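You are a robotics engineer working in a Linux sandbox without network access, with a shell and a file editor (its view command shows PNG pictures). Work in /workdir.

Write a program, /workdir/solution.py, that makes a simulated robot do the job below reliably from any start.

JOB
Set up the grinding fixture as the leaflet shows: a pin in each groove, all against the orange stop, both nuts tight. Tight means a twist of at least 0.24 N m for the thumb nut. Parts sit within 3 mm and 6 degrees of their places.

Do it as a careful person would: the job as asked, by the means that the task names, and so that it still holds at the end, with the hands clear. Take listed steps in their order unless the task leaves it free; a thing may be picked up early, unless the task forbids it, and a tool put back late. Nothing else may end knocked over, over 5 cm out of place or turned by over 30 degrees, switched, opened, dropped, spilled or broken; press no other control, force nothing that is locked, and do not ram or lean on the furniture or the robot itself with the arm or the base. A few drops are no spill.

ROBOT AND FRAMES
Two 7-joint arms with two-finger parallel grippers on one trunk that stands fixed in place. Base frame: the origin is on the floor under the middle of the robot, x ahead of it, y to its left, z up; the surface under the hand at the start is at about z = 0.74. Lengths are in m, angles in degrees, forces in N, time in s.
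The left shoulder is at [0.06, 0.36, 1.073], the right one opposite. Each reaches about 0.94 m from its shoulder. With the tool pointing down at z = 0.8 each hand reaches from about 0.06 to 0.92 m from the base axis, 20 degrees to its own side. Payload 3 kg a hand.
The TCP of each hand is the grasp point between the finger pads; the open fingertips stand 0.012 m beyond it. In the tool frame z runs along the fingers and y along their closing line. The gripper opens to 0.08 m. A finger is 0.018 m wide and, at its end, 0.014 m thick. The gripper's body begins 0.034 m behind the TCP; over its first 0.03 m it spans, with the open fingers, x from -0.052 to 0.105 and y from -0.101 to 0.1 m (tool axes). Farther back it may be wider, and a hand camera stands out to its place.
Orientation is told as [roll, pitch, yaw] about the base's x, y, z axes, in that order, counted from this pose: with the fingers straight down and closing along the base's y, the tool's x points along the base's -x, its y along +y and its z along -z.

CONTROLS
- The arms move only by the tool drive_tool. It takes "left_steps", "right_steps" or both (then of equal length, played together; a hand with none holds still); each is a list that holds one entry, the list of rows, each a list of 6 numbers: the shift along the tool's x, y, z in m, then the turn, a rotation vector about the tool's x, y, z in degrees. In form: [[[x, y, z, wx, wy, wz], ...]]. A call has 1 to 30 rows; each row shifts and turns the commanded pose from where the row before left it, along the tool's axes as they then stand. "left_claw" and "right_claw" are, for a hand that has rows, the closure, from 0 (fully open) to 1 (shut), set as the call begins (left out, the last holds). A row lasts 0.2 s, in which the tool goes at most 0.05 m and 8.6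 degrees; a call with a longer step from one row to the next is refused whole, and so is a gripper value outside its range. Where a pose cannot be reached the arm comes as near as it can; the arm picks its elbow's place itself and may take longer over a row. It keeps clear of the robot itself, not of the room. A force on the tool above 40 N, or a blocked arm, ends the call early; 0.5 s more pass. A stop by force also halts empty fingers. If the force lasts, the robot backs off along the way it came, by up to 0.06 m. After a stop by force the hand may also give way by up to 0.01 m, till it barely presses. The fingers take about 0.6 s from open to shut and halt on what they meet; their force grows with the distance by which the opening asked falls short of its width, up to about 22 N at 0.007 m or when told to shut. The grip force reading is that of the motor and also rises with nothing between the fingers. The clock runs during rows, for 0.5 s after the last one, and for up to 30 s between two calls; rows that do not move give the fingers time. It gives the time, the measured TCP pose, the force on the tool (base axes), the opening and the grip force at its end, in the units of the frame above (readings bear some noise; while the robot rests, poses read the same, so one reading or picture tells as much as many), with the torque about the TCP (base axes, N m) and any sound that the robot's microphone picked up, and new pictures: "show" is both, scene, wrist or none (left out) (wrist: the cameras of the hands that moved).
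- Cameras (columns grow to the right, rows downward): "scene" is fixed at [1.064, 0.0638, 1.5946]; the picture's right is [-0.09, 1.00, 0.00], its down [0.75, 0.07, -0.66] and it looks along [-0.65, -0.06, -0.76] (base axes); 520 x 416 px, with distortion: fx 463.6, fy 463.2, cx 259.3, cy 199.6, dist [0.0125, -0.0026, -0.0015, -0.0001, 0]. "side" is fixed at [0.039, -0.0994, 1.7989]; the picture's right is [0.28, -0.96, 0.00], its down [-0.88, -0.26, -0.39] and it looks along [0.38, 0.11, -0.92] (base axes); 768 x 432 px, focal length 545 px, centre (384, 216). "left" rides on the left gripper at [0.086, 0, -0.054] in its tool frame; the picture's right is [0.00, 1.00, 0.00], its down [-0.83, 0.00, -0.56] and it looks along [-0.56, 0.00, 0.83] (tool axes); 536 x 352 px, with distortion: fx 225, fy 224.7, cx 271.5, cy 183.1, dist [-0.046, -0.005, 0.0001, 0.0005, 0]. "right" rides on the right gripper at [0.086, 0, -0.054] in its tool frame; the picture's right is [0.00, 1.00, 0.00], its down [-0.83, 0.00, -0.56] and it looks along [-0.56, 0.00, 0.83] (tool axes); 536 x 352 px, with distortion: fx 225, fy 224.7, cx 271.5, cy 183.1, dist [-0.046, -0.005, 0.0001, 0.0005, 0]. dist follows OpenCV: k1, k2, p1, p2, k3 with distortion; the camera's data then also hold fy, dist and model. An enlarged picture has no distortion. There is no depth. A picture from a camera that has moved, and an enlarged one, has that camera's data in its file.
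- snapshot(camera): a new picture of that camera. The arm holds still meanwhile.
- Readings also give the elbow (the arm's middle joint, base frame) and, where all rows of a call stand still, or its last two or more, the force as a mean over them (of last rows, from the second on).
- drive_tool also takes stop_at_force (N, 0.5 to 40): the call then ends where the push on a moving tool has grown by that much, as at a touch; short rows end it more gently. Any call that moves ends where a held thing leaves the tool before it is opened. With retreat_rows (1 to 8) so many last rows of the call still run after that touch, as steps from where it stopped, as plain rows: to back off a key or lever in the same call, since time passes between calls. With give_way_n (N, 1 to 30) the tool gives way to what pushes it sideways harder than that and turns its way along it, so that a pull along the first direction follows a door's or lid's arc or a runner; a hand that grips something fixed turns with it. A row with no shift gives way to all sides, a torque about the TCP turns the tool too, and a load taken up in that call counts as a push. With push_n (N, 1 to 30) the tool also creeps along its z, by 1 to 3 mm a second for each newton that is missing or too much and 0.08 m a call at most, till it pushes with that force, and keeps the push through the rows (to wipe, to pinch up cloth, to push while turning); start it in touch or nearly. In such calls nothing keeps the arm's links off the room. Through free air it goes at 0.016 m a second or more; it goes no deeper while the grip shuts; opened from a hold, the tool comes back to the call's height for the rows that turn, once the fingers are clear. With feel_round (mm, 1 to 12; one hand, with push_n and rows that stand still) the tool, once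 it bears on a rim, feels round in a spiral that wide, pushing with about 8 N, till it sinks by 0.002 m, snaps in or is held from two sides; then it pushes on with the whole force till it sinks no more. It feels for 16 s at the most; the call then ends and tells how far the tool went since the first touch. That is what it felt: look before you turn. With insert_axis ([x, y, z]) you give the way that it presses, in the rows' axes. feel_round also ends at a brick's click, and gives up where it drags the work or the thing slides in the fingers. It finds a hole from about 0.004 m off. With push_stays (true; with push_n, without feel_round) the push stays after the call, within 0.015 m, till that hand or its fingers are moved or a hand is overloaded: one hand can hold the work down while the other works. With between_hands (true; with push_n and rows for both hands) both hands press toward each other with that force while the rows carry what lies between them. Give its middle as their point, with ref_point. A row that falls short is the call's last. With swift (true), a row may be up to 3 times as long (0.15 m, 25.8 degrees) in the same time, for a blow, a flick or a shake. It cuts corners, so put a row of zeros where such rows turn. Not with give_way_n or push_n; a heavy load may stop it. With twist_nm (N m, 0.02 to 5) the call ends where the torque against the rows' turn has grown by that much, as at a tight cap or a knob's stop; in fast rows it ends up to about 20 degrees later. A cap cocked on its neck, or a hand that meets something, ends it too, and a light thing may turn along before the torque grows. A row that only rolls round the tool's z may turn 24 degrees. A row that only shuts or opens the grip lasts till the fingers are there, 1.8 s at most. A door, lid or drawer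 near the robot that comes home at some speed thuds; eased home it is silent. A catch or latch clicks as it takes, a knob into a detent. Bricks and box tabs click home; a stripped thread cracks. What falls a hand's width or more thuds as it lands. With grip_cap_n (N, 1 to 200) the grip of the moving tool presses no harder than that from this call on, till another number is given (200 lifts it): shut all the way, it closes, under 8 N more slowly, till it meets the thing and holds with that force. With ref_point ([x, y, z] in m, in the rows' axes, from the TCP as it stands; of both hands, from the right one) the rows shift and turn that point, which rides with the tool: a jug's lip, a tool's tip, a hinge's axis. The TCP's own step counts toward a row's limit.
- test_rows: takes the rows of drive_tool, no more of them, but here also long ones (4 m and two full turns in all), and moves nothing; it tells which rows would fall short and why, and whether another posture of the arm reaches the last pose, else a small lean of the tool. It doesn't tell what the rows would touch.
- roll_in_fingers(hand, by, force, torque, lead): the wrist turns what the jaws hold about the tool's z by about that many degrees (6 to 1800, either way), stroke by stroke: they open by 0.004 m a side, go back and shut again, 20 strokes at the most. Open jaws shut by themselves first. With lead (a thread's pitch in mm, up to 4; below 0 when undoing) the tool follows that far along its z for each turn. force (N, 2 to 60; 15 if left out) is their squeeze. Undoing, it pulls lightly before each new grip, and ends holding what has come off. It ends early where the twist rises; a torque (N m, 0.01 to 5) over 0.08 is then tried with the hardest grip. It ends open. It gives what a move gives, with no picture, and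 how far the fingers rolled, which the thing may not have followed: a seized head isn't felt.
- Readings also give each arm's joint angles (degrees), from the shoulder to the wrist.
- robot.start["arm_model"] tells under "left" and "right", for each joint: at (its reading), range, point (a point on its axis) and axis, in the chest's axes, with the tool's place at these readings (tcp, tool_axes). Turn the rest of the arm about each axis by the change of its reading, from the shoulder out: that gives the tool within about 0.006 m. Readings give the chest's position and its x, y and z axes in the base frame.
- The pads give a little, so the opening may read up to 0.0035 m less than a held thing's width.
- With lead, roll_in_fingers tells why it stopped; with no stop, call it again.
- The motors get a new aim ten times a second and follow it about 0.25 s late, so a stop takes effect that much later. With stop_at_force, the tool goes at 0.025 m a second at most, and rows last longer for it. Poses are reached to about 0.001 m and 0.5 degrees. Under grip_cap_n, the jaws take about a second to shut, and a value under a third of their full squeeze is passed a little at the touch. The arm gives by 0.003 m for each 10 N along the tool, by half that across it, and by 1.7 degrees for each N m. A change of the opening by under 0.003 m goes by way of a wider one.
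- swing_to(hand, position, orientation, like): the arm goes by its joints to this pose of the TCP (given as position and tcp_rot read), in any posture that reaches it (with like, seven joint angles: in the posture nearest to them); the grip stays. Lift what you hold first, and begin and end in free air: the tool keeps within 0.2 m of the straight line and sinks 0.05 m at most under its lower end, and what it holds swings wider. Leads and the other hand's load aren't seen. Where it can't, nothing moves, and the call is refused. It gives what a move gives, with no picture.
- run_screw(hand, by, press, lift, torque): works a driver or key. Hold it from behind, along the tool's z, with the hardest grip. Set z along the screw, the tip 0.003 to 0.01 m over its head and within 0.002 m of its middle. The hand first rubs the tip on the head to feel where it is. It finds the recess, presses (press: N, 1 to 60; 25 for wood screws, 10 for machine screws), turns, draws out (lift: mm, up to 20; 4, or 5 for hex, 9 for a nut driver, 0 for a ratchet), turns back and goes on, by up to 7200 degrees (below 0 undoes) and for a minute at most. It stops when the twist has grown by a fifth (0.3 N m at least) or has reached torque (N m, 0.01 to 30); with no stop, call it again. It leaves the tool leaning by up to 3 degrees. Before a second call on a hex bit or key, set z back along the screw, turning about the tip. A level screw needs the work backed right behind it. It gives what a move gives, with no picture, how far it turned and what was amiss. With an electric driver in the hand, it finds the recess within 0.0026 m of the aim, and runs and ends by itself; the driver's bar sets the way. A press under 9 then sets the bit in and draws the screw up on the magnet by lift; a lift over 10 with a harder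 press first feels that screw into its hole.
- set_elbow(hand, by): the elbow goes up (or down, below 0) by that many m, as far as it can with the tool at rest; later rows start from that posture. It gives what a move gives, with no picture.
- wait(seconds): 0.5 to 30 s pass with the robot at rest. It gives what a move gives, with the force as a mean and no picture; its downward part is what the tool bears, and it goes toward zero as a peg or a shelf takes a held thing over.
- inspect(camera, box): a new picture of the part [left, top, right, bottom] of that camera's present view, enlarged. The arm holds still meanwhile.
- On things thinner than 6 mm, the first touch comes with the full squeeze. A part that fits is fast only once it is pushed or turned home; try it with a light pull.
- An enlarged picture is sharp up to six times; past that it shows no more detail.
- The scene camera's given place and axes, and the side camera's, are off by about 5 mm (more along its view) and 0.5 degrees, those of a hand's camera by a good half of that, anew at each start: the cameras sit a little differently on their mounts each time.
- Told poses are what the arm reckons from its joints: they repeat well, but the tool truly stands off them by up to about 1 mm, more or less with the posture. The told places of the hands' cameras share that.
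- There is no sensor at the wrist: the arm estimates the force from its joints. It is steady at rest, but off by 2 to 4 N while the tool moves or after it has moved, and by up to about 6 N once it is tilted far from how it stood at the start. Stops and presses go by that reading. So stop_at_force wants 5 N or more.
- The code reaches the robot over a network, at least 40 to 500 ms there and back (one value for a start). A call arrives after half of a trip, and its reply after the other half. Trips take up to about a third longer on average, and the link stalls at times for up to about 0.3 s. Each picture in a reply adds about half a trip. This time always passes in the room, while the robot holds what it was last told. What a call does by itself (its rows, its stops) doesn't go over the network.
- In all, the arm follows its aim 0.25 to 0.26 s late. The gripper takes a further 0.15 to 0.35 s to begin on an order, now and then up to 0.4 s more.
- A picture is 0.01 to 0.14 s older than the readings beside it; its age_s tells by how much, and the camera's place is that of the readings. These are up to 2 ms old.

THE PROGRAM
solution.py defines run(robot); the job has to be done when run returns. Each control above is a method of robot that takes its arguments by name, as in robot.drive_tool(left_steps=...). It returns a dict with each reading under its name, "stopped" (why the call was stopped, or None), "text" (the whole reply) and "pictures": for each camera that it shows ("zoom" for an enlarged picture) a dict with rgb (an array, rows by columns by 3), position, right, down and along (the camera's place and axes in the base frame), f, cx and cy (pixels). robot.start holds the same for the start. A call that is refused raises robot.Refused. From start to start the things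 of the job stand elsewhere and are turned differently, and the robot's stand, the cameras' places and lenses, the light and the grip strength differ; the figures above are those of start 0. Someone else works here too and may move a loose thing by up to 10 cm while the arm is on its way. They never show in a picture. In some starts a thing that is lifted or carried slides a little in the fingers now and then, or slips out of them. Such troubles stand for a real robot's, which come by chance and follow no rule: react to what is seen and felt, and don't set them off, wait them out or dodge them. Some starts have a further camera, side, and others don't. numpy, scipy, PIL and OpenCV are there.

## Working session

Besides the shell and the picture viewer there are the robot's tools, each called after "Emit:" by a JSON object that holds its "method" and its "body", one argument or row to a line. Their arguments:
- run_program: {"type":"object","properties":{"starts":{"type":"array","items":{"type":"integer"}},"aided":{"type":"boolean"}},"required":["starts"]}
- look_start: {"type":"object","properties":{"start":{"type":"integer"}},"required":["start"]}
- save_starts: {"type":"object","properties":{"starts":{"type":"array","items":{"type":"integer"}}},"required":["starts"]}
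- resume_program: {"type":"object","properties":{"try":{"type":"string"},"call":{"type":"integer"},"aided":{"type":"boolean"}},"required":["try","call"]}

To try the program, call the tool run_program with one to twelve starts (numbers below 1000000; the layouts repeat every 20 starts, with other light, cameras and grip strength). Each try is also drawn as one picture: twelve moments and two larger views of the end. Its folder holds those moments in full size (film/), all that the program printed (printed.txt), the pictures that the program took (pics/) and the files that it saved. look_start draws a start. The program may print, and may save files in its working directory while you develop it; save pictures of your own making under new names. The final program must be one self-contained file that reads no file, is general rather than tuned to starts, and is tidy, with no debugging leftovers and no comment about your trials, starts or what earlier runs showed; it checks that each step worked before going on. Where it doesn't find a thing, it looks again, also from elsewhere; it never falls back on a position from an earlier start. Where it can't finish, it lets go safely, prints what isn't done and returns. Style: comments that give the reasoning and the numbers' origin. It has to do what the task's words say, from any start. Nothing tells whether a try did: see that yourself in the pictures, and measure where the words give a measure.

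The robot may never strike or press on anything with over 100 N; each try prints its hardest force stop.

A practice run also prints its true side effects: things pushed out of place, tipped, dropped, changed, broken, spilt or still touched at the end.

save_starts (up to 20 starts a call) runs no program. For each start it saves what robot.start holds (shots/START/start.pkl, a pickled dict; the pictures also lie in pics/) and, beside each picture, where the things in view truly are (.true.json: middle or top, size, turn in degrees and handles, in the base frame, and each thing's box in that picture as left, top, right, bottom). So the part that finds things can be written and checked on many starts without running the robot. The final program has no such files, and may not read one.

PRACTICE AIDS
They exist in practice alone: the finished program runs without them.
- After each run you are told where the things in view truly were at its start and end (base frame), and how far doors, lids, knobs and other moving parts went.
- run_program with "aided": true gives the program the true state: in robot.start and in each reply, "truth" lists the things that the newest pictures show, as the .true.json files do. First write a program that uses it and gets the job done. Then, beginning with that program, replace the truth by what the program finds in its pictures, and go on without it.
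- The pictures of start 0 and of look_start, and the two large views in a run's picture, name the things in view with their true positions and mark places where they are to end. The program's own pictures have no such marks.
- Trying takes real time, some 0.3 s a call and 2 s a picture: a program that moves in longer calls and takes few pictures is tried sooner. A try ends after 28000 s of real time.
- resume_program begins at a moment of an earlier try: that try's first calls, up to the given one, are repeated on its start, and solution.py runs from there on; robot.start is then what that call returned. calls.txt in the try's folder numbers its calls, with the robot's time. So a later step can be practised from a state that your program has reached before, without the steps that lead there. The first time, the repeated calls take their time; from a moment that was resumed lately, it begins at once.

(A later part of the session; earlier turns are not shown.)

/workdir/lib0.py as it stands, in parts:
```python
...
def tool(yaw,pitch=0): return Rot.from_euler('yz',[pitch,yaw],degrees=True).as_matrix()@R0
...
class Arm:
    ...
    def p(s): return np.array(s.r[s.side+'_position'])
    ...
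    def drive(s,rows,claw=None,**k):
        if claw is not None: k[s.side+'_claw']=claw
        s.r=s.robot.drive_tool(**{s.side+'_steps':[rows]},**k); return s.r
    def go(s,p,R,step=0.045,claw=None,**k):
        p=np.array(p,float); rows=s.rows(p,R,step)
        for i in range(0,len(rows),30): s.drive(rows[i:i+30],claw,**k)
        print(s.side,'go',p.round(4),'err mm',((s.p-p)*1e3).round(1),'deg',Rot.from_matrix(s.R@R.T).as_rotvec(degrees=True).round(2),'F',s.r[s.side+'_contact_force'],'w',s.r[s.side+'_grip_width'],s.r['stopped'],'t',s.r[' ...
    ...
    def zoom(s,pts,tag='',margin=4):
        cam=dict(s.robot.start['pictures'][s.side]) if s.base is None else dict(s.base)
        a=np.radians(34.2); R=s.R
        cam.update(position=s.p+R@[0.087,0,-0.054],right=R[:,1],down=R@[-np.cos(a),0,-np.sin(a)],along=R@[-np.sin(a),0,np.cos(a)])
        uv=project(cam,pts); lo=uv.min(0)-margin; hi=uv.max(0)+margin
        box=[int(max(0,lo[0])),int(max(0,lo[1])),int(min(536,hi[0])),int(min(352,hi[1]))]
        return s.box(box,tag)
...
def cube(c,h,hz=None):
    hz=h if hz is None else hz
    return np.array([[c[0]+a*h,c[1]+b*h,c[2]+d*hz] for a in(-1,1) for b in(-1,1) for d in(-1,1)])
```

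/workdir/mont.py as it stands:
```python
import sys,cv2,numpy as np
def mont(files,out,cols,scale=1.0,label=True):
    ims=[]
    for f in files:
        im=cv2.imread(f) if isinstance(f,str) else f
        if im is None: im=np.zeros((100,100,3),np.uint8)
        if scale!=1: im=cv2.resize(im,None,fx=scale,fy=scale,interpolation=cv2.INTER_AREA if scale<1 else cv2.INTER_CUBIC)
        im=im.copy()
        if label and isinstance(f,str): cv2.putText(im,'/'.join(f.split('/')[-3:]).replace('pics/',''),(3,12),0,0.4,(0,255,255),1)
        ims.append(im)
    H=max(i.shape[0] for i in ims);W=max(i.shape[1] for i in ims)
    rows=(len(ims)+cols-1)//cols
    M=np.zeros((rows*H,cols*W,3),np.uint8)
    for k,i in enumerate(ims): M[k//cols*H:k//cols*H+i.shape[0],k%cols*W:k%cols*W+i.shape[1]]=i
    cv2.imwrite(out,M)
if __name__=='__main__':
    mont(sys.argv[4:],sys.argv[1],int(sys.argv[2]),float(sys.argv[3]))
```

View /workdir/view/a.png

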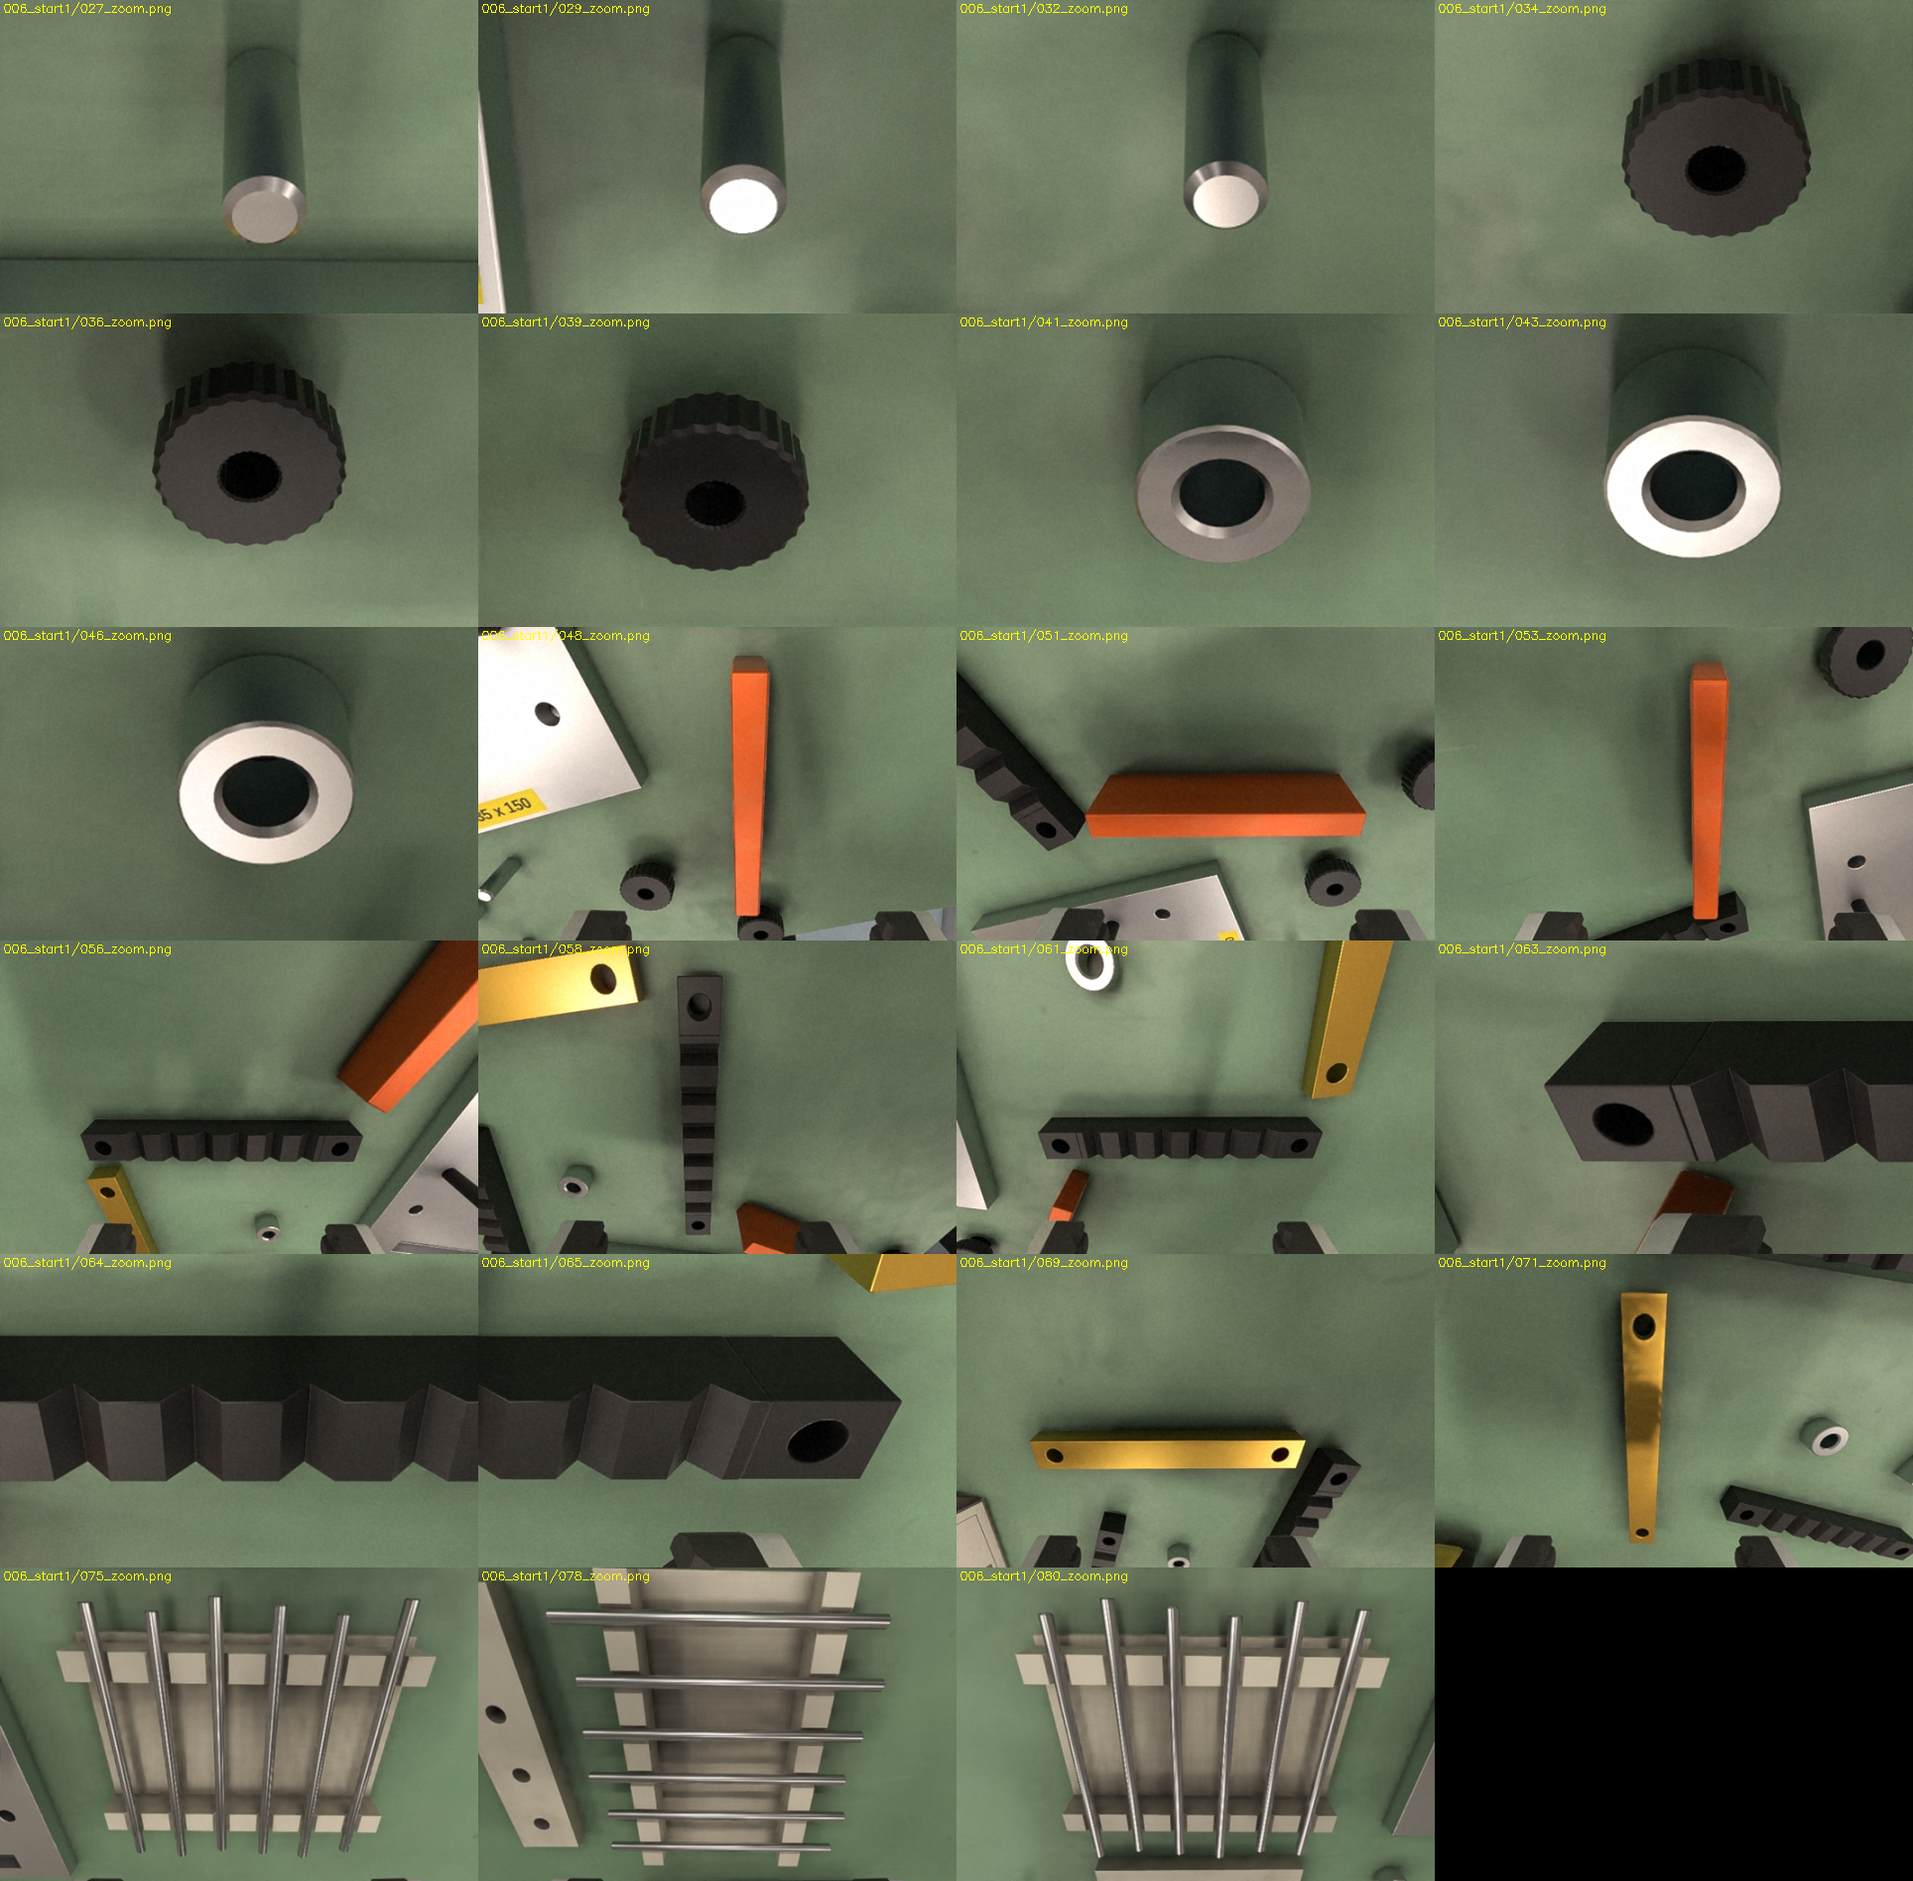

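```bash
cd /workdir; cat > geo.py <<'E'
# offline: bundle adjustment for part dimensions
import numpy as np, cv2, pickle
from scipy.optimize import least_squares
from scipy.spatial.transform import Rotation as Rot
from scipy.ndimage import map_coordinates
A=np.radians(34.17)
RC=np.array([[0,1,0],[-np.cos(A),0,-np.sin(A)],[-np.sin(A),0,np.cos(A)]]).T
def cam(pic,x,mode='A'):
    if mode=='A':
        return pic['p']+pic['R']@(np.array([0.0864,0,-0.0538])+x[:3]), pic['R']@RC@Rot.from_rotvec(x[3:6]).as_matrix()
    Rc=np.stack([pic['right'],pic['down'],pic['along']],1)
    return pic['position']+Rc@RC.T@x[:3], Rc@Rot.from_rotvec(x[3:6]).as_matrix()
def proj(pic,c,P):
    d=(P-c[0])@c[1]; return d[:,:2]/d[:,2:]*pic['f']+[pic['cx'],pic['cy']]
def circle(c,r,n=32):
    a=np.arange(n)*2*np.pi/n; u=np.stack([np.cos(a),np.sin(a),0*a],1)
    return np.array(c)+r*u, np.stack([-u[:,1],u[:,0],0*a],1)
def line(a,b,n=20):
    a=np.array(a,float);b=np.array(b,float);t=(np.arange(n)+.5)/n
    return a+t[:,None]*(b-a), np.tile((b-a)/np.linalg.norm(b-a),(n,1))
def rect(x0,x1,y0,y1,z,nx=20,ny=20):
    return [line([x0,y0,z],[x1,y0,z],nx),line([x0,y1,z],[x1,y1,z],nx),line([x0,y0,z],[x0,y1,z],ny),line([x1,y0,z],[x1,y1,z],ny)]
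def cat(L): return np.vstack([l[0] for l in L]),np.vstack([l[1] for l in L])
def place(PT,x,y,z,yaw):
    R=Rot.from_euler('z',yaw).as_matrix(); return PT[0]@R.T+[x,y,z],PT[1]@R.T
def prep(pic):
    if 'L' not in pic: pic['L']=cv2.GaussianBlur(np.sqrt(pic['rgb'].astype(np.float32)+4),(0,0),0.7)
    return pic['L']
def search(pic,c,P,T,w):
    L=prep(pic); u=proj(pic,c,P); t=proj(pic,c,P+1e-4*T)-u; t/=np.linalg.norm(t,axis=1)[:,None]; n=np.stack([-t[:,1],t[:,0]],1)
    s=np.arange(-w-1,w+1.01,0.25); prof=0
    for k in(-1.5,0,1.5):
        q=(u[:,None]+s[None,:,None]*n[:,None]+k*t[:,None]).astype(np.float32)
        prof=prof+cv2.remap(L,q[...,0],q[...,1],cv2.INTER_CUBIC,borderMode=cv2.BORDER_REPLICATE)/3
    g=np.linalg.norm(prof[:,8:]-prof[:,:-8],axis=2); s=s[4:-4]
    k=np.argmax(g*np.exp(-0.5*(s/w)**2),1); 
    ok=(g[np.arange(len(k)),k]>0.4)&(k>0)&(k<len(s)-1)&(u>3).all(1)&(u<np.array(L.shape[1::-1])-4).all(1)
    return u+s[k][:,None]*n,n,ok
def bundle(pics,model,par,free,mode='A',ws=(10,6,3,2,1.5,1.5),verbose=True):
    par=dict(par)
    def unpack(v): d=dict(par); d.update(zip(free,v)); return d
    def X(d): return np.array([d['c%d'%i] for i in range(6)])
    v=np.array([par[k] for k in free])
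    for w in ws:
        d=unpack(v); M=[search(p,cam(p,X(d),mode),*model(d,p),w) for p in pics]
        def res(v):
            d=unpack(v); return np.concatenate([((proj(p,cam(p,X(d),mode),model(d,p)[0])-m[0])*m[1]).sum(1)[m[2]] for p,m in zip(pics,M)])
        r=least_squares(res,v,loss='cauchy',f_scale=w/4,x_scale=1e-3); v=r.x
    rr=res(v)
    if verbose: print(mode,'n',len(rr),'med',np.median(abs(rr)).round(3),{k:round(x*1e3,2) for k,x in zip(free,v.tolist())})
    return unpack(v)
def draw(pic,d,model,mode='A',k=2):
    im=cv2.resize(pic['rgb'][...,::-1],None,fx=k,fy=k,interpolation=cv2.INTER_CUBIC)
    for u in proj(pic,cam(pic,np.array([d['c%d'%i] for i in range(6)]),mode),model(d,pic)[0]):
        cv2.circle(im,tuple(np.round((u+.5)*k-.5).astype(int).tolist()),1,(0,0,255),-1)
    return im
E
cat > g1.py <<'E'
from geo import *
from mont import mont
L=pickle.load(open('runs/005_start1/log.pkl','rb'))
pics=[p for p in L if p['tag'][:4] in('plat','stud')]
def model(d,p):
    E=rect(d['x0'],d['x1'],-d['w'],d['w'],0,30,30)+rect(d['s0'],d['s1'],-d['sw'],d['sw'],0,4,20)+rect(d['l0'],d['l1'],-d['lw'],d['lw'],0,4,20)
    E+=[circle([a*d['hx'],b*d['hy'],0],d['hr'],24) for a in(-1,1) for b in(-1,1)]
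    if 'sh' in FREE: E+=[circle([0,b*d['sy'],d['sh']],d['sr'],24) for b in(-1,1)]
    return place(cat(E),d['x'],d['y'],d['z'],d['yaw'])
par=dict(x=0.632,y=0.03,z=0.753,yaw=0,x0=-0.0845,x1=0.1015,w=0.1,s0=0.075,s1=0.09,sw=0.0655,l0=-0.082,l1=-0.068,lw=0.045,hx=0.038,hy=0.076,hr=0.0053,sh=0.06,sr=0.004,sy=0.076,**{'c%d'%i:0 for i in range(6)})
for mode in 'BA':
    FREE=['x','y','z','yaw','c0','c1','c3','c4','c5']
    d=bundle(pics,model,par,FREE,mode,ws=(14,10,6,4))
    FREE+=['x0','x1','w','s0','s1','sw','l0','l1','lw','hx','hy','hr']
    d=bundle(pics,model,d,FREE,mode,ws=(4,3,2,1.5,1.5))
pickle.dump(d,open('d1.pkl','wb'))
FREE+=['sh']
mont([draw(p,d,model) for p in pics[:4]],'view/a.png',2,0.9)
E
python3 g1.py
```

```text
B n 2233 med 0.292 {'x': 632.16, 'y': 25.38, 'z': 752.69, 'yaw': 38.26, 'c0': -0.31, 'c1': -5.81, 'c3': -3.52, 'c4': 19.95, 'c5': -37.23}
B n 2235 med 0.244 {'x': 632.21, 'y': 25.23, 'z': 753.18, 'yaw': 60.14, 'c0': -0.28, 'c1': -7.76, 'c3': -4.98, 'c4': 32.5, 'c5': -55.1, 'x0': -84.51, 'x1': 101.49, 'w': 99.62, 's0': 75.0, 's1': 90.48, 'sw': 65.34, 'l0': -81.61, 'l1': -68.08, 'lw': 44.82, 'hx': 37.92, 'hy': 75.77, 'hr': 5.26}
A n 2231 med 0.283 {'x': 630.52, 'y': 25.8, 'z': 752.8, 'yaw': -143.89, 'c0': -1.04, 'c1': 9.34, 'c3': -2.67, 'c4': -81.46, 'c5': 114.35}
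A n 2235 med 0.242 {'x': 630.68, 'y': 25.5, 'z': 753.67, 'yaw': -97.03, 'c0': -0.9, 'c1': 5.32, 'c3': -3.36, 'c4': -55.05, 'c5': 75.76, 'x0': -84.27, 'x1': 101.19, 'w': 99.41, 's0': 74.77, 's1': 90.25, 'sw': 65.13, 'l0': -81.4, 'l1': -67.91, 'lw': 44.66, 'hx': 37.82, 'hy': 75.6, 'hr': 5.24}
```

View /workdir/view/a.png

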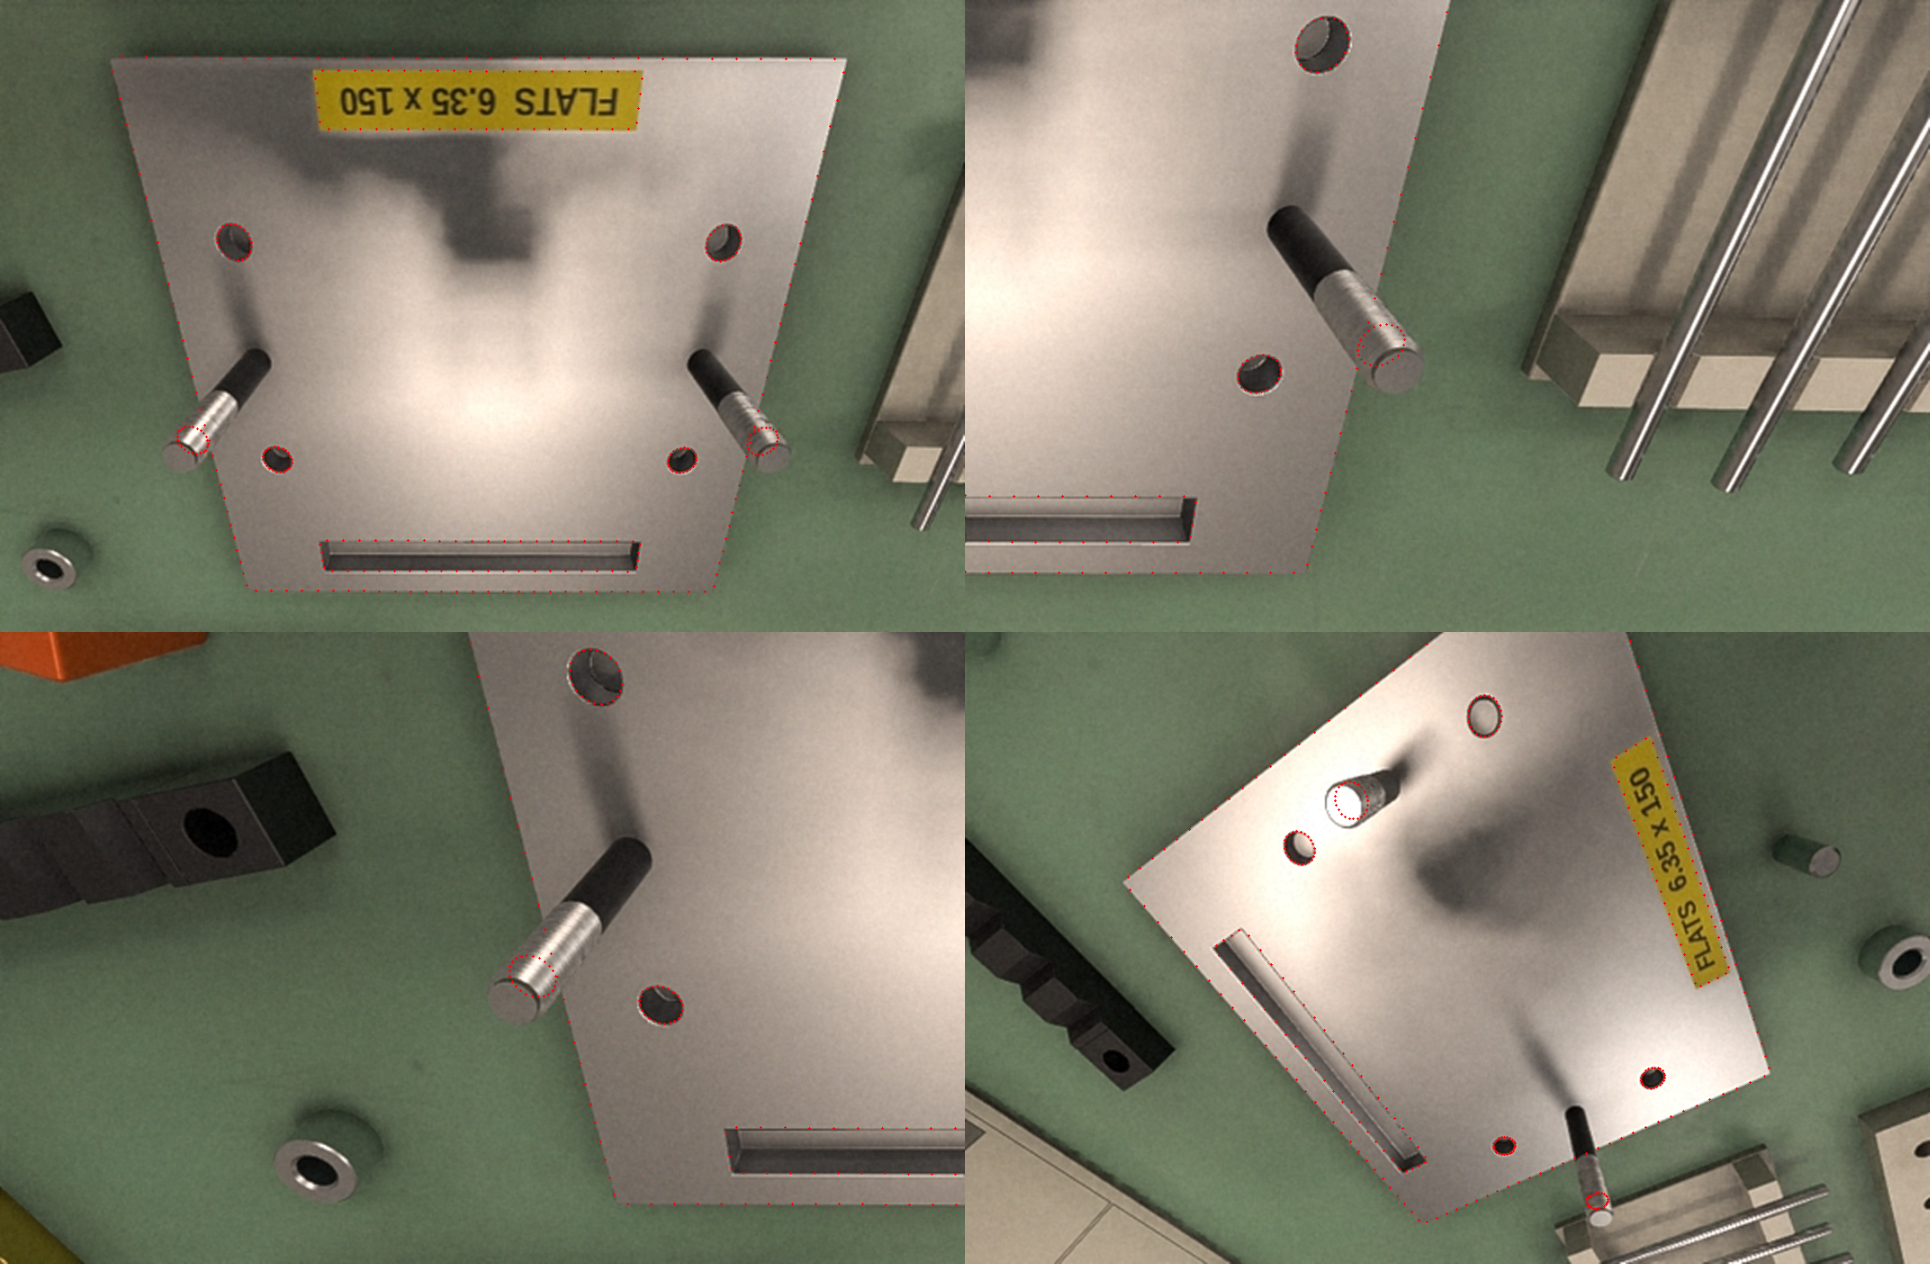

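```bash
cd /workdir; cat > g2.py <<'E'
from geo import *
from mont import mont
L=pickle.load(open('runs/005_start1/log.pkl','rb'));L2=pickle.load(open('runs/006_start1/log.pkl','rb'))
pics=[p for p in L if p['tag'][:4] in('plat','stud')]+[p for p in L2 if p['tag']=='stop']
def model(d,p):
    E=rect(d['x0'],d['x1'],-d['w'],d['w'],0,30,30)+rect(d['s0'],d['s1'],-d['sw'],d['sw'],0,4,20)+rect(d['l0'],d['l1'],-d['lw'],d['lw'],0,4,20)
    E+=[circle([a*d['hx'],b*d['hy'],0],d['hr'],24) for a in(-1,1) for b in(-1,1)]
    if 'sh' in FREE: E+=[circle([0,b*d['sy'],d['sh']],d['sr'],24) for b in(-1,1)]
    return place(cat(E),d['x'],d['y'],d['z'],d['yaw'])
par=dict(x=0.632,y=0.0255,z=0.7525,yaw=0,x0=-0.0848,x1=0.1018,w=0.1,s0=0.0752,s1=0.0907,sw=0.0655,l0=-0.082,l1=-0.068,lw=0.045,hx=0.038,hy=0.076,hr=0.0053,sh=0.067,sr=0.0038,sy=0.076,**{'c%d'%i:0 for i in range(6)})
for mode in 'BA':
    FREE=['x','y','z','yaw','c0','c1','c3','c4','c5']
    d=bundle(pics,model,par,FREE,mode,ws=(10,6,4),verbose=False)
    FREE+=['x0','x1','w','s0','s1','sw','l0','l1','lw','hx','hr','sh','sy','sr']
    d=bundle(pics,model,d,FREE,mode,ws=(4,3,2,1.5,1.5))
pickle.dump(d,open('d1.pkl','wb'))
C=['c%d'%i for i in range(6)]
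base={k:d[k] for k in C}
out=[]
def run(tag,model,par,free,ws=(25,15,8,4,2,2)):
    ps=[p for p in L2 if p['tag'].startswith(tag)]; par={**base,**par}
    e=bundle(ps,model,par,['x','y']+(['yaw'] if 'yaw' in par else []),ws=ws[:3],verbose=False)
    print(tag,end=' '); e=bundle(ps,model,e,free,ws=ws[2:])
    out.extend(draw(p,e,model,k=1) for p in (ps[:3] if tag!='vee' else ps[1:2]+ps[4:6])); return e
run('dowel',lambda d,p:cat([circle([d['x'],d['y'],d['z']],d['r'],48)]),dict(x=.513,y=.041,z=.772,r=.0038),['x','y','z','r'])
run('nut',lambda d,p:cat([circle([d['x'],d['y'],d['z']],d['r'],48),circle([d['x'],d['y'],d['z']],d['ri'],48)]),dict(x=.475,y=-.04,z=.754,r=.017,ri=.0055),['x','y','z','r','ri'],ws=(40,20,10,6,4,4))
run('collar',lambda d,p:cat([circle([d['x'],d['y'],d['z']],d['r'],48),circle([d['x'],d['y'],d['z']],d['ri'],48),circle([d['x'],d['y'],d['z']-.001],d['rb'],48)]),dict(x=.485,y=.102,z=.756,r=.0105,ri=.0065,rb=.0055),['x','y','z','r','ri','rb'])
def bar(d,p):
    E=rect(-d['l'],d['l'],-d['w'],d['w'],0,40,6)
    if 'h' in d: E+=[circle([a*d['h'],0,0],d['r']) for a in(-1,1)]
    if 'g' in d:
        E=E[2:]
        for k in range(6):
            c=(k-2.5)*d['pitch']; E+=[line([c+a*d['g'],-d['w'],0],[c+a*d['g'],d['w'],0],6) for a in(-1,1)]+[line([c,-d['w'],-d['gd']],[c,d['w'],-d['gd']],6)]
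            for b in(-1,1): E+=[line([c+d['g'],b*d['w'],0],[c+d['pitch']-d['g'],b*d['w'],0],4)]+[line([c+a*d['g'],b*d['w'],0],[c,b*d['w'],-d['gd']],3) for a in(-1,1)]
    return place(cat(E),d['x'],d['y'],d['z'],d['yaw'])
run('stop',bar,dict(x=.524,y=-.127,z=.782,yaw=np.radians(-17),l=.065,w=.007),['x','y','z','yaw','l','w'],ws=(8,5,3,2,2))
run('brass',bar,dict(x=.768,y=-.269,z=.756,yaw=np.radians(17),l=.09,w=.011,h=.076,r=.0055),['x','y','z','yaw','l','w','h','r'],ws=(8,5,3,2,2))
run('vee',bar,dict(x=.636,y=-.214,z=.762,yaw=np.radians(-80),l=.088,w=.01,h=.076,r=.0055,g=.005,gd=.005,pitch=.02),['x','y','z','yaw','l','w','h','r','g','gd','pitch'],ws=(8,5,4,3,2,2))
mont(out,'view/a.png',4,0.9)
E
python3 g2.py
```

```text
B n 2782 med 0.242 {'x': 631.89, 'y': 25.56, 'z': 752.62, 'yaw': -0.39, 'c0': 0.11, 'c1': -2.82, 'c3': -4.36, 'c4': -0.83, 'c5': -4.8, 'x0': -84.71, 'x1': 101.75, 'w': 99.89, 's0': 75.2, 's1': 90.71, 'sw': 65.51, 'l0': -81.8, 'l1': -68.22, 'lw': 44.86, 'hx': 37.98, 'hr': 5.27, 'sh': 70.38, 'sy': 75.97, 'sr': 3.93}
A n 2784 med 0.245 {'x': 631.05, 'y': 24.88, 'z': 752.87, 'yaw': -1.87, 'c0': -0.04, 'c1': -2.63, 'c3': -4.8, 'c4': -2.01, 'c5': -3.1, 'x0': -84.68, 'x1': 101.74, 'w': 99.89, 's0': 75.18, 's1': 90.77, 'sw': 65.46, 'l0': -81.8, 'l1': -68.23, 'lw': 44.86, 'hx': 37.98, 'hr': 5.26, 'sh': 69.45, 'sy': 76.08, 'sr': 4.35}
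dowel A n 73 med 0.006 {'x': 513.28, 'y': 39.75, 'z': 771.01, 'r': 3.81}
nut A n 283 med 1.306 {'x': 477.06, 'y': -44.16, 'z': 756.51, 'r': 16.71, 'ri': 5.17}
collar A n 199 med 0.187 {'x': 484.22, 'y': 102.25, 'z': 756.13, 'r': 10.2, 'ri': 6.19, 'rb': 5.2}
stop A n 276 med 0.285 {'x': 525.16, 'y': -126.99, 'z': 779.11, 'yaw': -294.46, 'l': 64.35, 'w': 6.73}
brass A n 312 med 0.171 {'x': 768.37, 'y': -270.08, 'z': 753.31, 'yaw': 302.03, 'l': 89.65, 'w': 10.87, 'h': 75.79, 'r': 5.42}
vee A n 946 med 0.448 {'x': 636.8, 'y': -214.59, 'z': 759.24, 'yaw': -1392.79, 'l': 87.62, 'w': 9.95, 'h': 75.92, 'r': 5.31, 'g': 4.64, 'gd': 3.68, 'pitch': 20.58}
```

View /workdir/view/a.png

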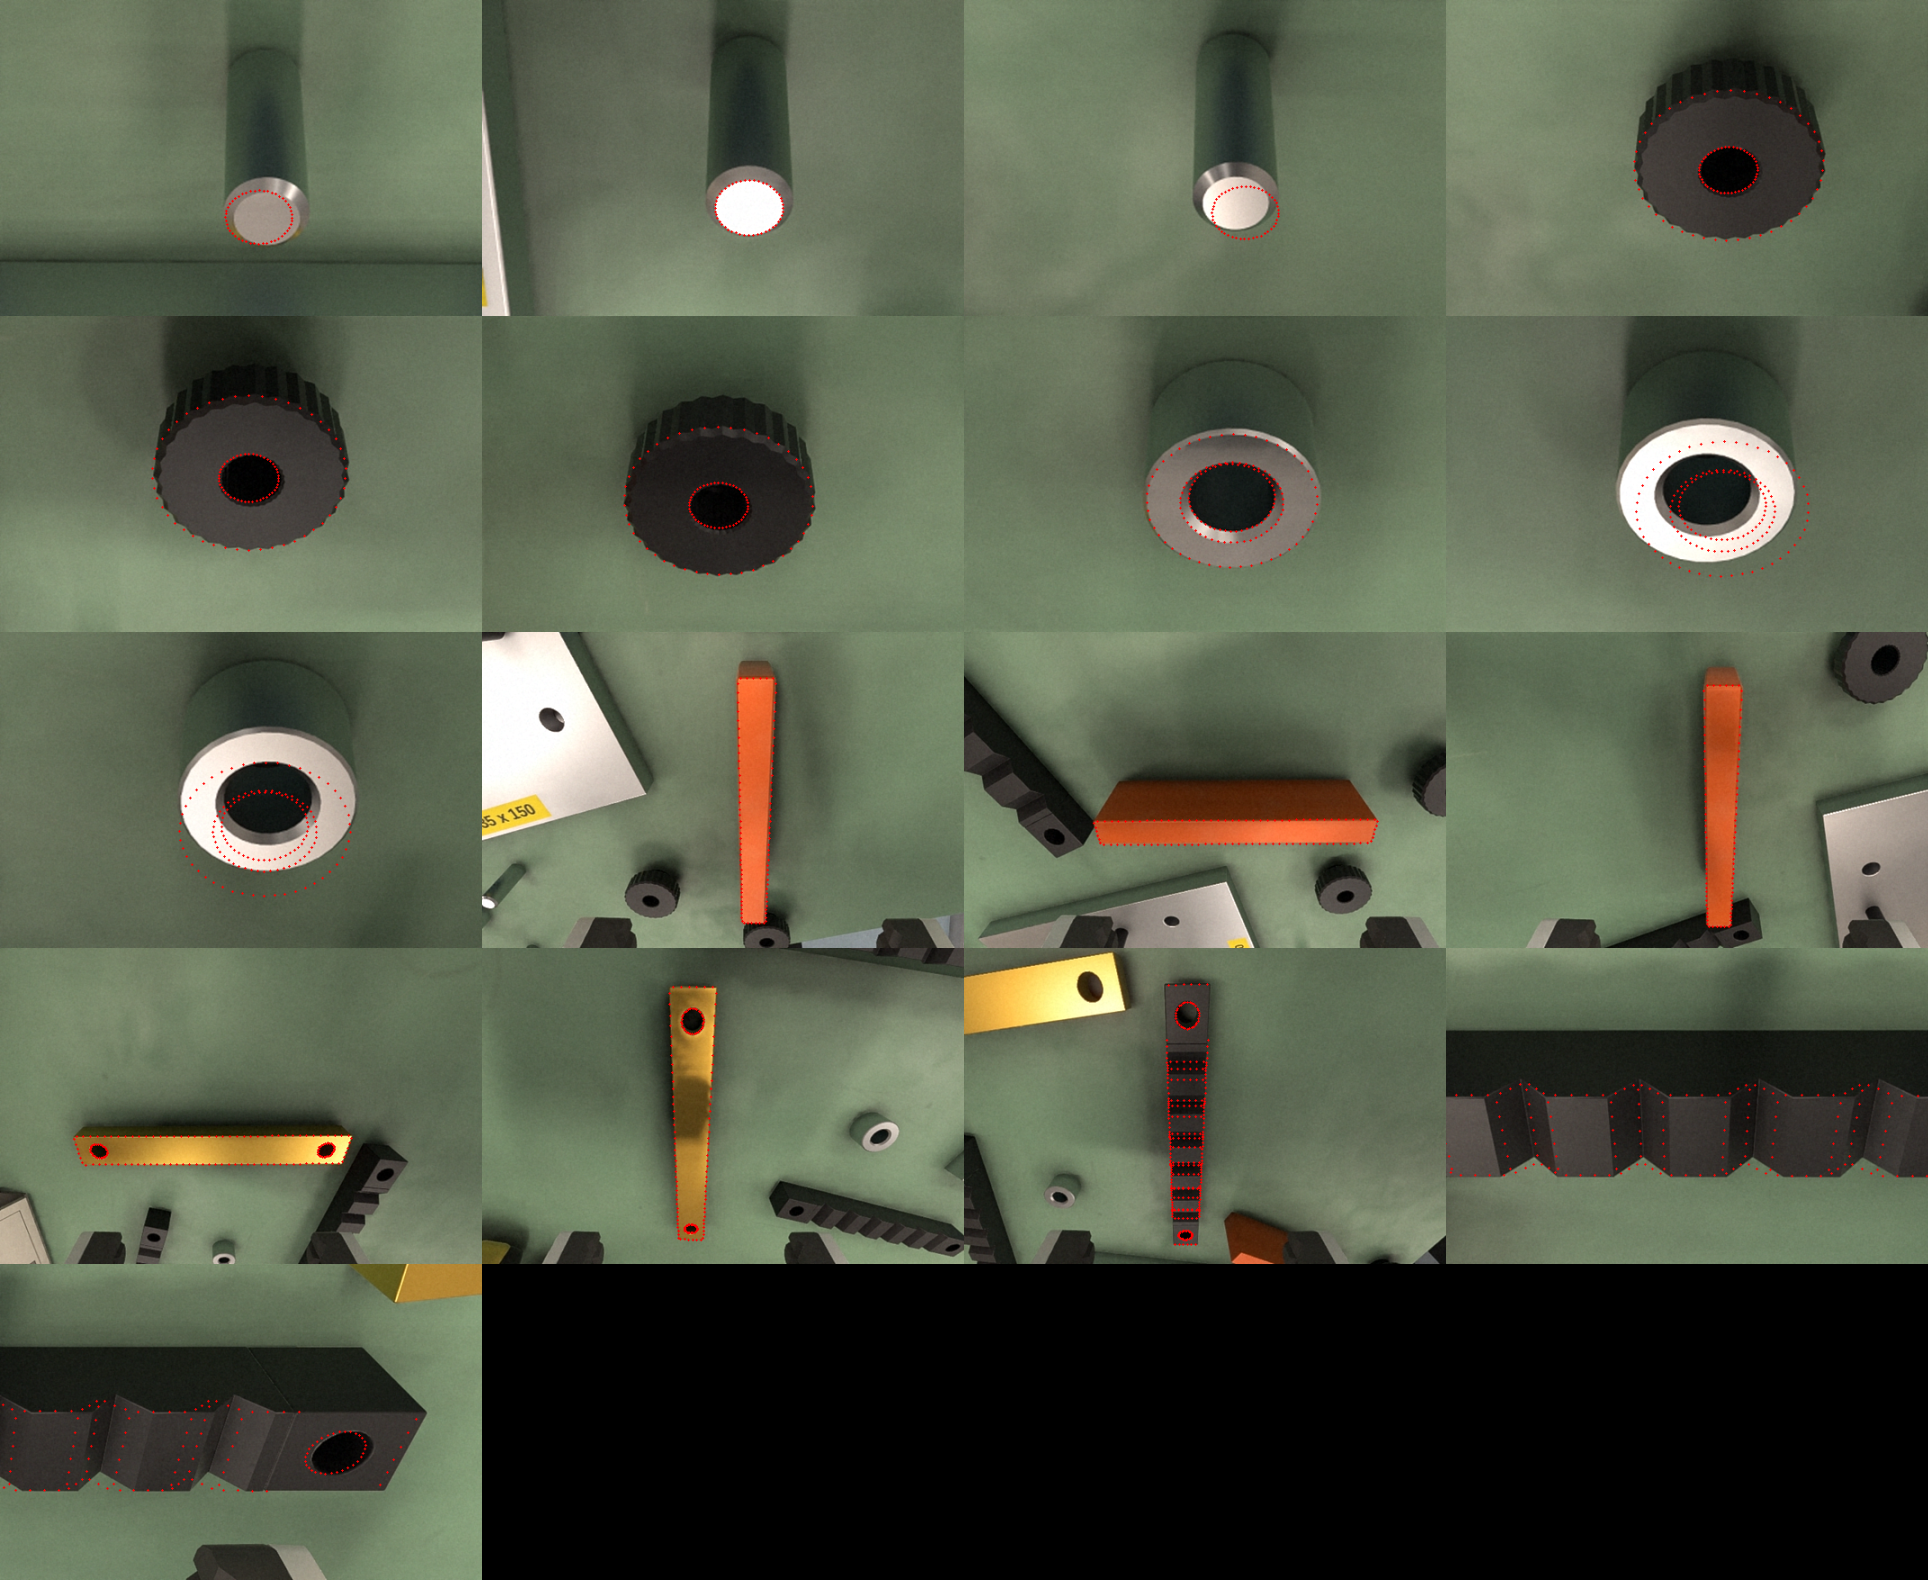

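```bash
cd /workdir; cat > exp1.py <<'E'
def run(robot):
    Rr=Arm(robot,'right'); L=Arm(robot,'left')
    Rr.go([0.5,-0.12,0.9],tool(0),claw=0.7)
    L.go([0.5,0.28,0.98],tool(-90,-56))
    L.drive([[0]*6]*3)
    for yaw in(0,90):
        Rr.go([0.5,-0.12,0.9],tool(yaw)); Rr.drive([[0]*6]*3)
        p=L.zoom(cube([0.5,-0.12,0.97],0.11,0.09),'hand%d'%yaw); p['op']=Rr.p; p['oR']=Rr.R
        p=L.zoom(cube([0.5,-0.12,0.92],0.035,0.03),'hand%d'%yaw); p['op']=Rr.p; p['oR']=Rr.R
    L.go([0.45,0.5,1.0],tool(0))
    a=Rr
    S=np.array([0.631,0.0249-0.076,0.826])
    a.go([0.6,-0.1,0.9],tool(0),claw=0.85)
    R=tool(0)
    print(robot.test_rows(right_steps=[[[-0.1,0,0,0,0,0],[-0.1,0,0,0,0,0],[-0.1,0,0,0,0,0]]])['text'])
    for (x,y) in [(-0.05,0),(-0.04,0),(-0.033,0),(-0.033,-0.05),(-0.028,0),(-0.022,-0.05),(0,-0.05),(0.024,-0.05),(0.033,-0.05),(0.033,0),(0.05,0),(0.076,0),(0.09,0),(0.076,-0.02),(0.076,-0.03),(0.076,-0.038)]:
        p=S-R@[x,y,0]; p[2]=0.83
        a.go(p,R)
        a.drive([[0,0,0.005,0,0,0]]*12,stop_at_force=5)
        print('PROBE stud at tool',x,y,'top is behind TCP by',round(0.826-a.p[2],4),a.r['stopped'],a.r['right_contact_force'])
        if x==0: print(a.r['text'])
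        q=a.p; q[2]=0.83; a.go(q,R)
    pickle.dump(Rr.log+L.log,open('log.pkl','wb'))
E
cat lib0.py exp1.py > solution.py
```

```text
(no output)
```

Emit:
{"method": "run_program", "body": {
  "starts": [1],
  "aided": true
}}

```text
start 1: the program ran to its end; ended at 96 s after 62 calls; force stops 0; side effects: none; picture: runs/007_start1/film.png
truly, at the start (base frame, m): steel dowel middle [0.469, 0.42, 0.756], turned 174.0 degrees; steel dowel middle [0.437, 0.087, 0.756], turned -4.0 degrees; steel dowel middle [0.513, 0.041, 0.756], turned -177.0 degrees; steel dowel middle [0.81, 0.273, 0.756], turned 135.0 degrees; grooved vee bar middle [0.636, -0.214, 0.751], turned -80.0 degrees; grooved vee bar middle [0.789, -0.102, 0.751], turned -89.0 degrees; orange end stop middle [0.524, -0.127, 0.761], turned -17.0 degrees; pin blank middle [0.615, 0.333, 0.767], turned -91.0 degrees; pin blank middle [0.62, 0.305, 0.767], turned -91.0 degrees; pin blank middle [0.617, 0.277, 0.767], turned -91.0 degrees; pin blank middle [0.613, 0.249, 0.767], turned -91.0 degrees; pin blank middle [0.619, 0.221, 0.767], turned -91.0 degrees; pin blank middle [0.615, 0.193, 0.767], turned -91.0 degrees; brass clamp bar middle [0.768, -0.269, 0.748], turned 17.0 degrees; spacer collar middle [0.485, 0.102, 0.748], turned -86.0 degrees; spacer collar middle [0.721, -0.157, 0.748], turned 102.0 degrees
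truly, at the end (base frame, m): steel dowel middle [0.469, 0.42, 0.756], turned 174.0 degrees; steel dowel middle [0.437, 0.087, 0.756], turned -4.0 degrees; steel dowel middle [0.513, 0.041, 0.756], turned -177.0 degrees; steel dowel middle [0.81, 0.273, 0.756], turned 135.0 degrees; grooved vee bar middle [0.636, -0.214, 0.751], turned -80.0 degrees; grooved vee bar middle [0.789, -0.102, 0.751], turned -89.0 degrees; orange end stop middle [0.524, -0.127, 0.761], turned -17.0 degrees; pin blank middle [0.615, 0.333, 0.767], turned -91.0 degrees; pin blank middle [0.62, 0.305, 0.767], turned -91.0 degrees; pin blank middle [0.617, 0.277, 0.767], turned -91.0 degrees; pin blank middle [0.613, 0.249, 0.767], turned -91.0 degrees; pin blank middle [0.619, 0.221, 0.767], turned -91.0 degrees; pin blank middle [0.615, 0.193, 0.767], turned -91.0 degrees; brass clamp bar middle [0.768, -0.269, 0.748], turned 17.0 degrees; spacer collar middle [0.485, 0.102, 0.748], turned -86.0 degrees; spacer collar middle [0.721, -0.157, 0.748], turned 102.0 degrees
6, -1.5, -0.1]
right go [ 0.6642 -0.0009  0.83  ] err mm [ 0.2 -0.1 -0.9] deg [0.  0.  0.2] F [1.4, -1.1, 0.5] w 0.0122 None t 61.5
right go [ 0.664  -0.0511  0.83  ] err mm [-0.1  0.5  0.1] deg [0.1 0.  0.3] F [-0.3, -1.5, 0.9] w 0.0122 None t 62.5
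PROBE stud at tool 0.033 0 top is behind TCP by 0.0554 None [0.9, 0.6, 1.1]
right go [ 0.6642 -0.0509  0.83  ] err mm [ 0.1  0.4 -0.1] deg [0.  0.  0.2] F [1.1, 0.3, 0.4] w 0.0122 None t 66.5
right go [ 0.681  -0.0511  0.83  ] err mm [-0.1  0.4 -0.6] deg [ 0.   0.1 -0.3] F [0.1, -0.5, 0.5] w 0.0122 None t 67.3
PROBE stud at tool 0.05 0 top is behind TCP by 0.0555 None [0.3, -0.2, 0.2]
right go [ 0.6813 -0.0513  0.83  ] err mm [-0.4  0.1 -0.4] deg [ 0.   0.  -0.3] F [0.7, -0.9, 1.1] w 0.0122 None t 71.2
right go [ 0.707  -0.0511  0.83  ] err mm [ 0.4  0.  -0.3] deg [-0.   0.1  0.2] F [0.6, 0.2, 0.7] w 0.0122 None t 72.0
PROBE stud at tool 0.076 0 top is behind TCP by 0.0564 None [0.8, -0.8, 0.6]
right go [ 0.7076 -0.0512  0.83  ] err mm [-0.3 -0.1  0.4] deg [0.  0.  0.2] F [0.1, 0.5, 0.2] w 0.0122 None t 76.0
right go [ 0.721  -0.0511  0.83  ] err mm [-0.8  0.2  0.2] deg [0.  0.  0.2] F [0.5, -0.1, 1.7] w 0.0122 None t 76.8
PROBE stud at tool 0.09 0 top is behind TCP by 0.0501 stopped in row 12 (right hand): the force on the tool changed by as much as was asked; the commanded pose now lies on the row's line, as far along as the tool got [0.2, -1.0, 2.0]
right go [ 0.7204 -0.0509  0.83  ] err mm [ 0.   0.1 -0.5] deg [ 0.   0.1 -0.3] F [0.5, 0.2, 0.3] w 0.0122 None t 81.0
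right go [ 0.707  -0.0311  0.83  ] err mm [ 0.2  0.3 -0.3] deg [-0.3 -0.3  0.2] F [1.0, -0.5, 1.8] w 0.0122 None t 81.9
PROBE stud at tool 0.076 -0.02 top is behind TCP by 0.0563 None [0.4, -0.3, 0.5]
right go [ 0.7074 -0.0312  0.83  ] err mm [ 0.1 -0.5  0.2] deg [ 0.4 -0.2 -0.4] F [0.7, -1.1, 0.8] w 0.0122 None t 86.0
right go [ 0.707  -0.0211  0.83  ] err mm [0.1 0.3 0.2] deg [-0.   0.1  0.2] F [0.4, -1.8, 0.4] w 0.0122 None t 87.0
PROBE stud at tool 0.076 -0.03 top is behind TCP by 0.0558 None [0.7, -0.6, 0.1]
right go [ 0.7073 -0.0213  0.83  ] err mm [-0.9 -0.1 -0.6] deg [-0.   0.2  0.1] F [-0.1, -1.6, -0.7] w 0.0122 None t 90.9
right go [ 0.707  -0.0131  0.83  ] err mm [0.6 0.3 0.5] deg [-0.   0.1  0.2] F [2.5, -1.3, 0.5] w 0.0122 None t 91.9
PROBE stud at tool 0.076 -0.038 top is behind TCP by 0.0555 None [0.1, -0.8, 1.1]
right go [ 0.708  -0.0127  0.83  ] err mm [-0.5  0.2 -1.3] deg [-0.4 -0.2 -0.3] F [1.6, -2.0, 0.1] w 0.0122 None t 95.9
```

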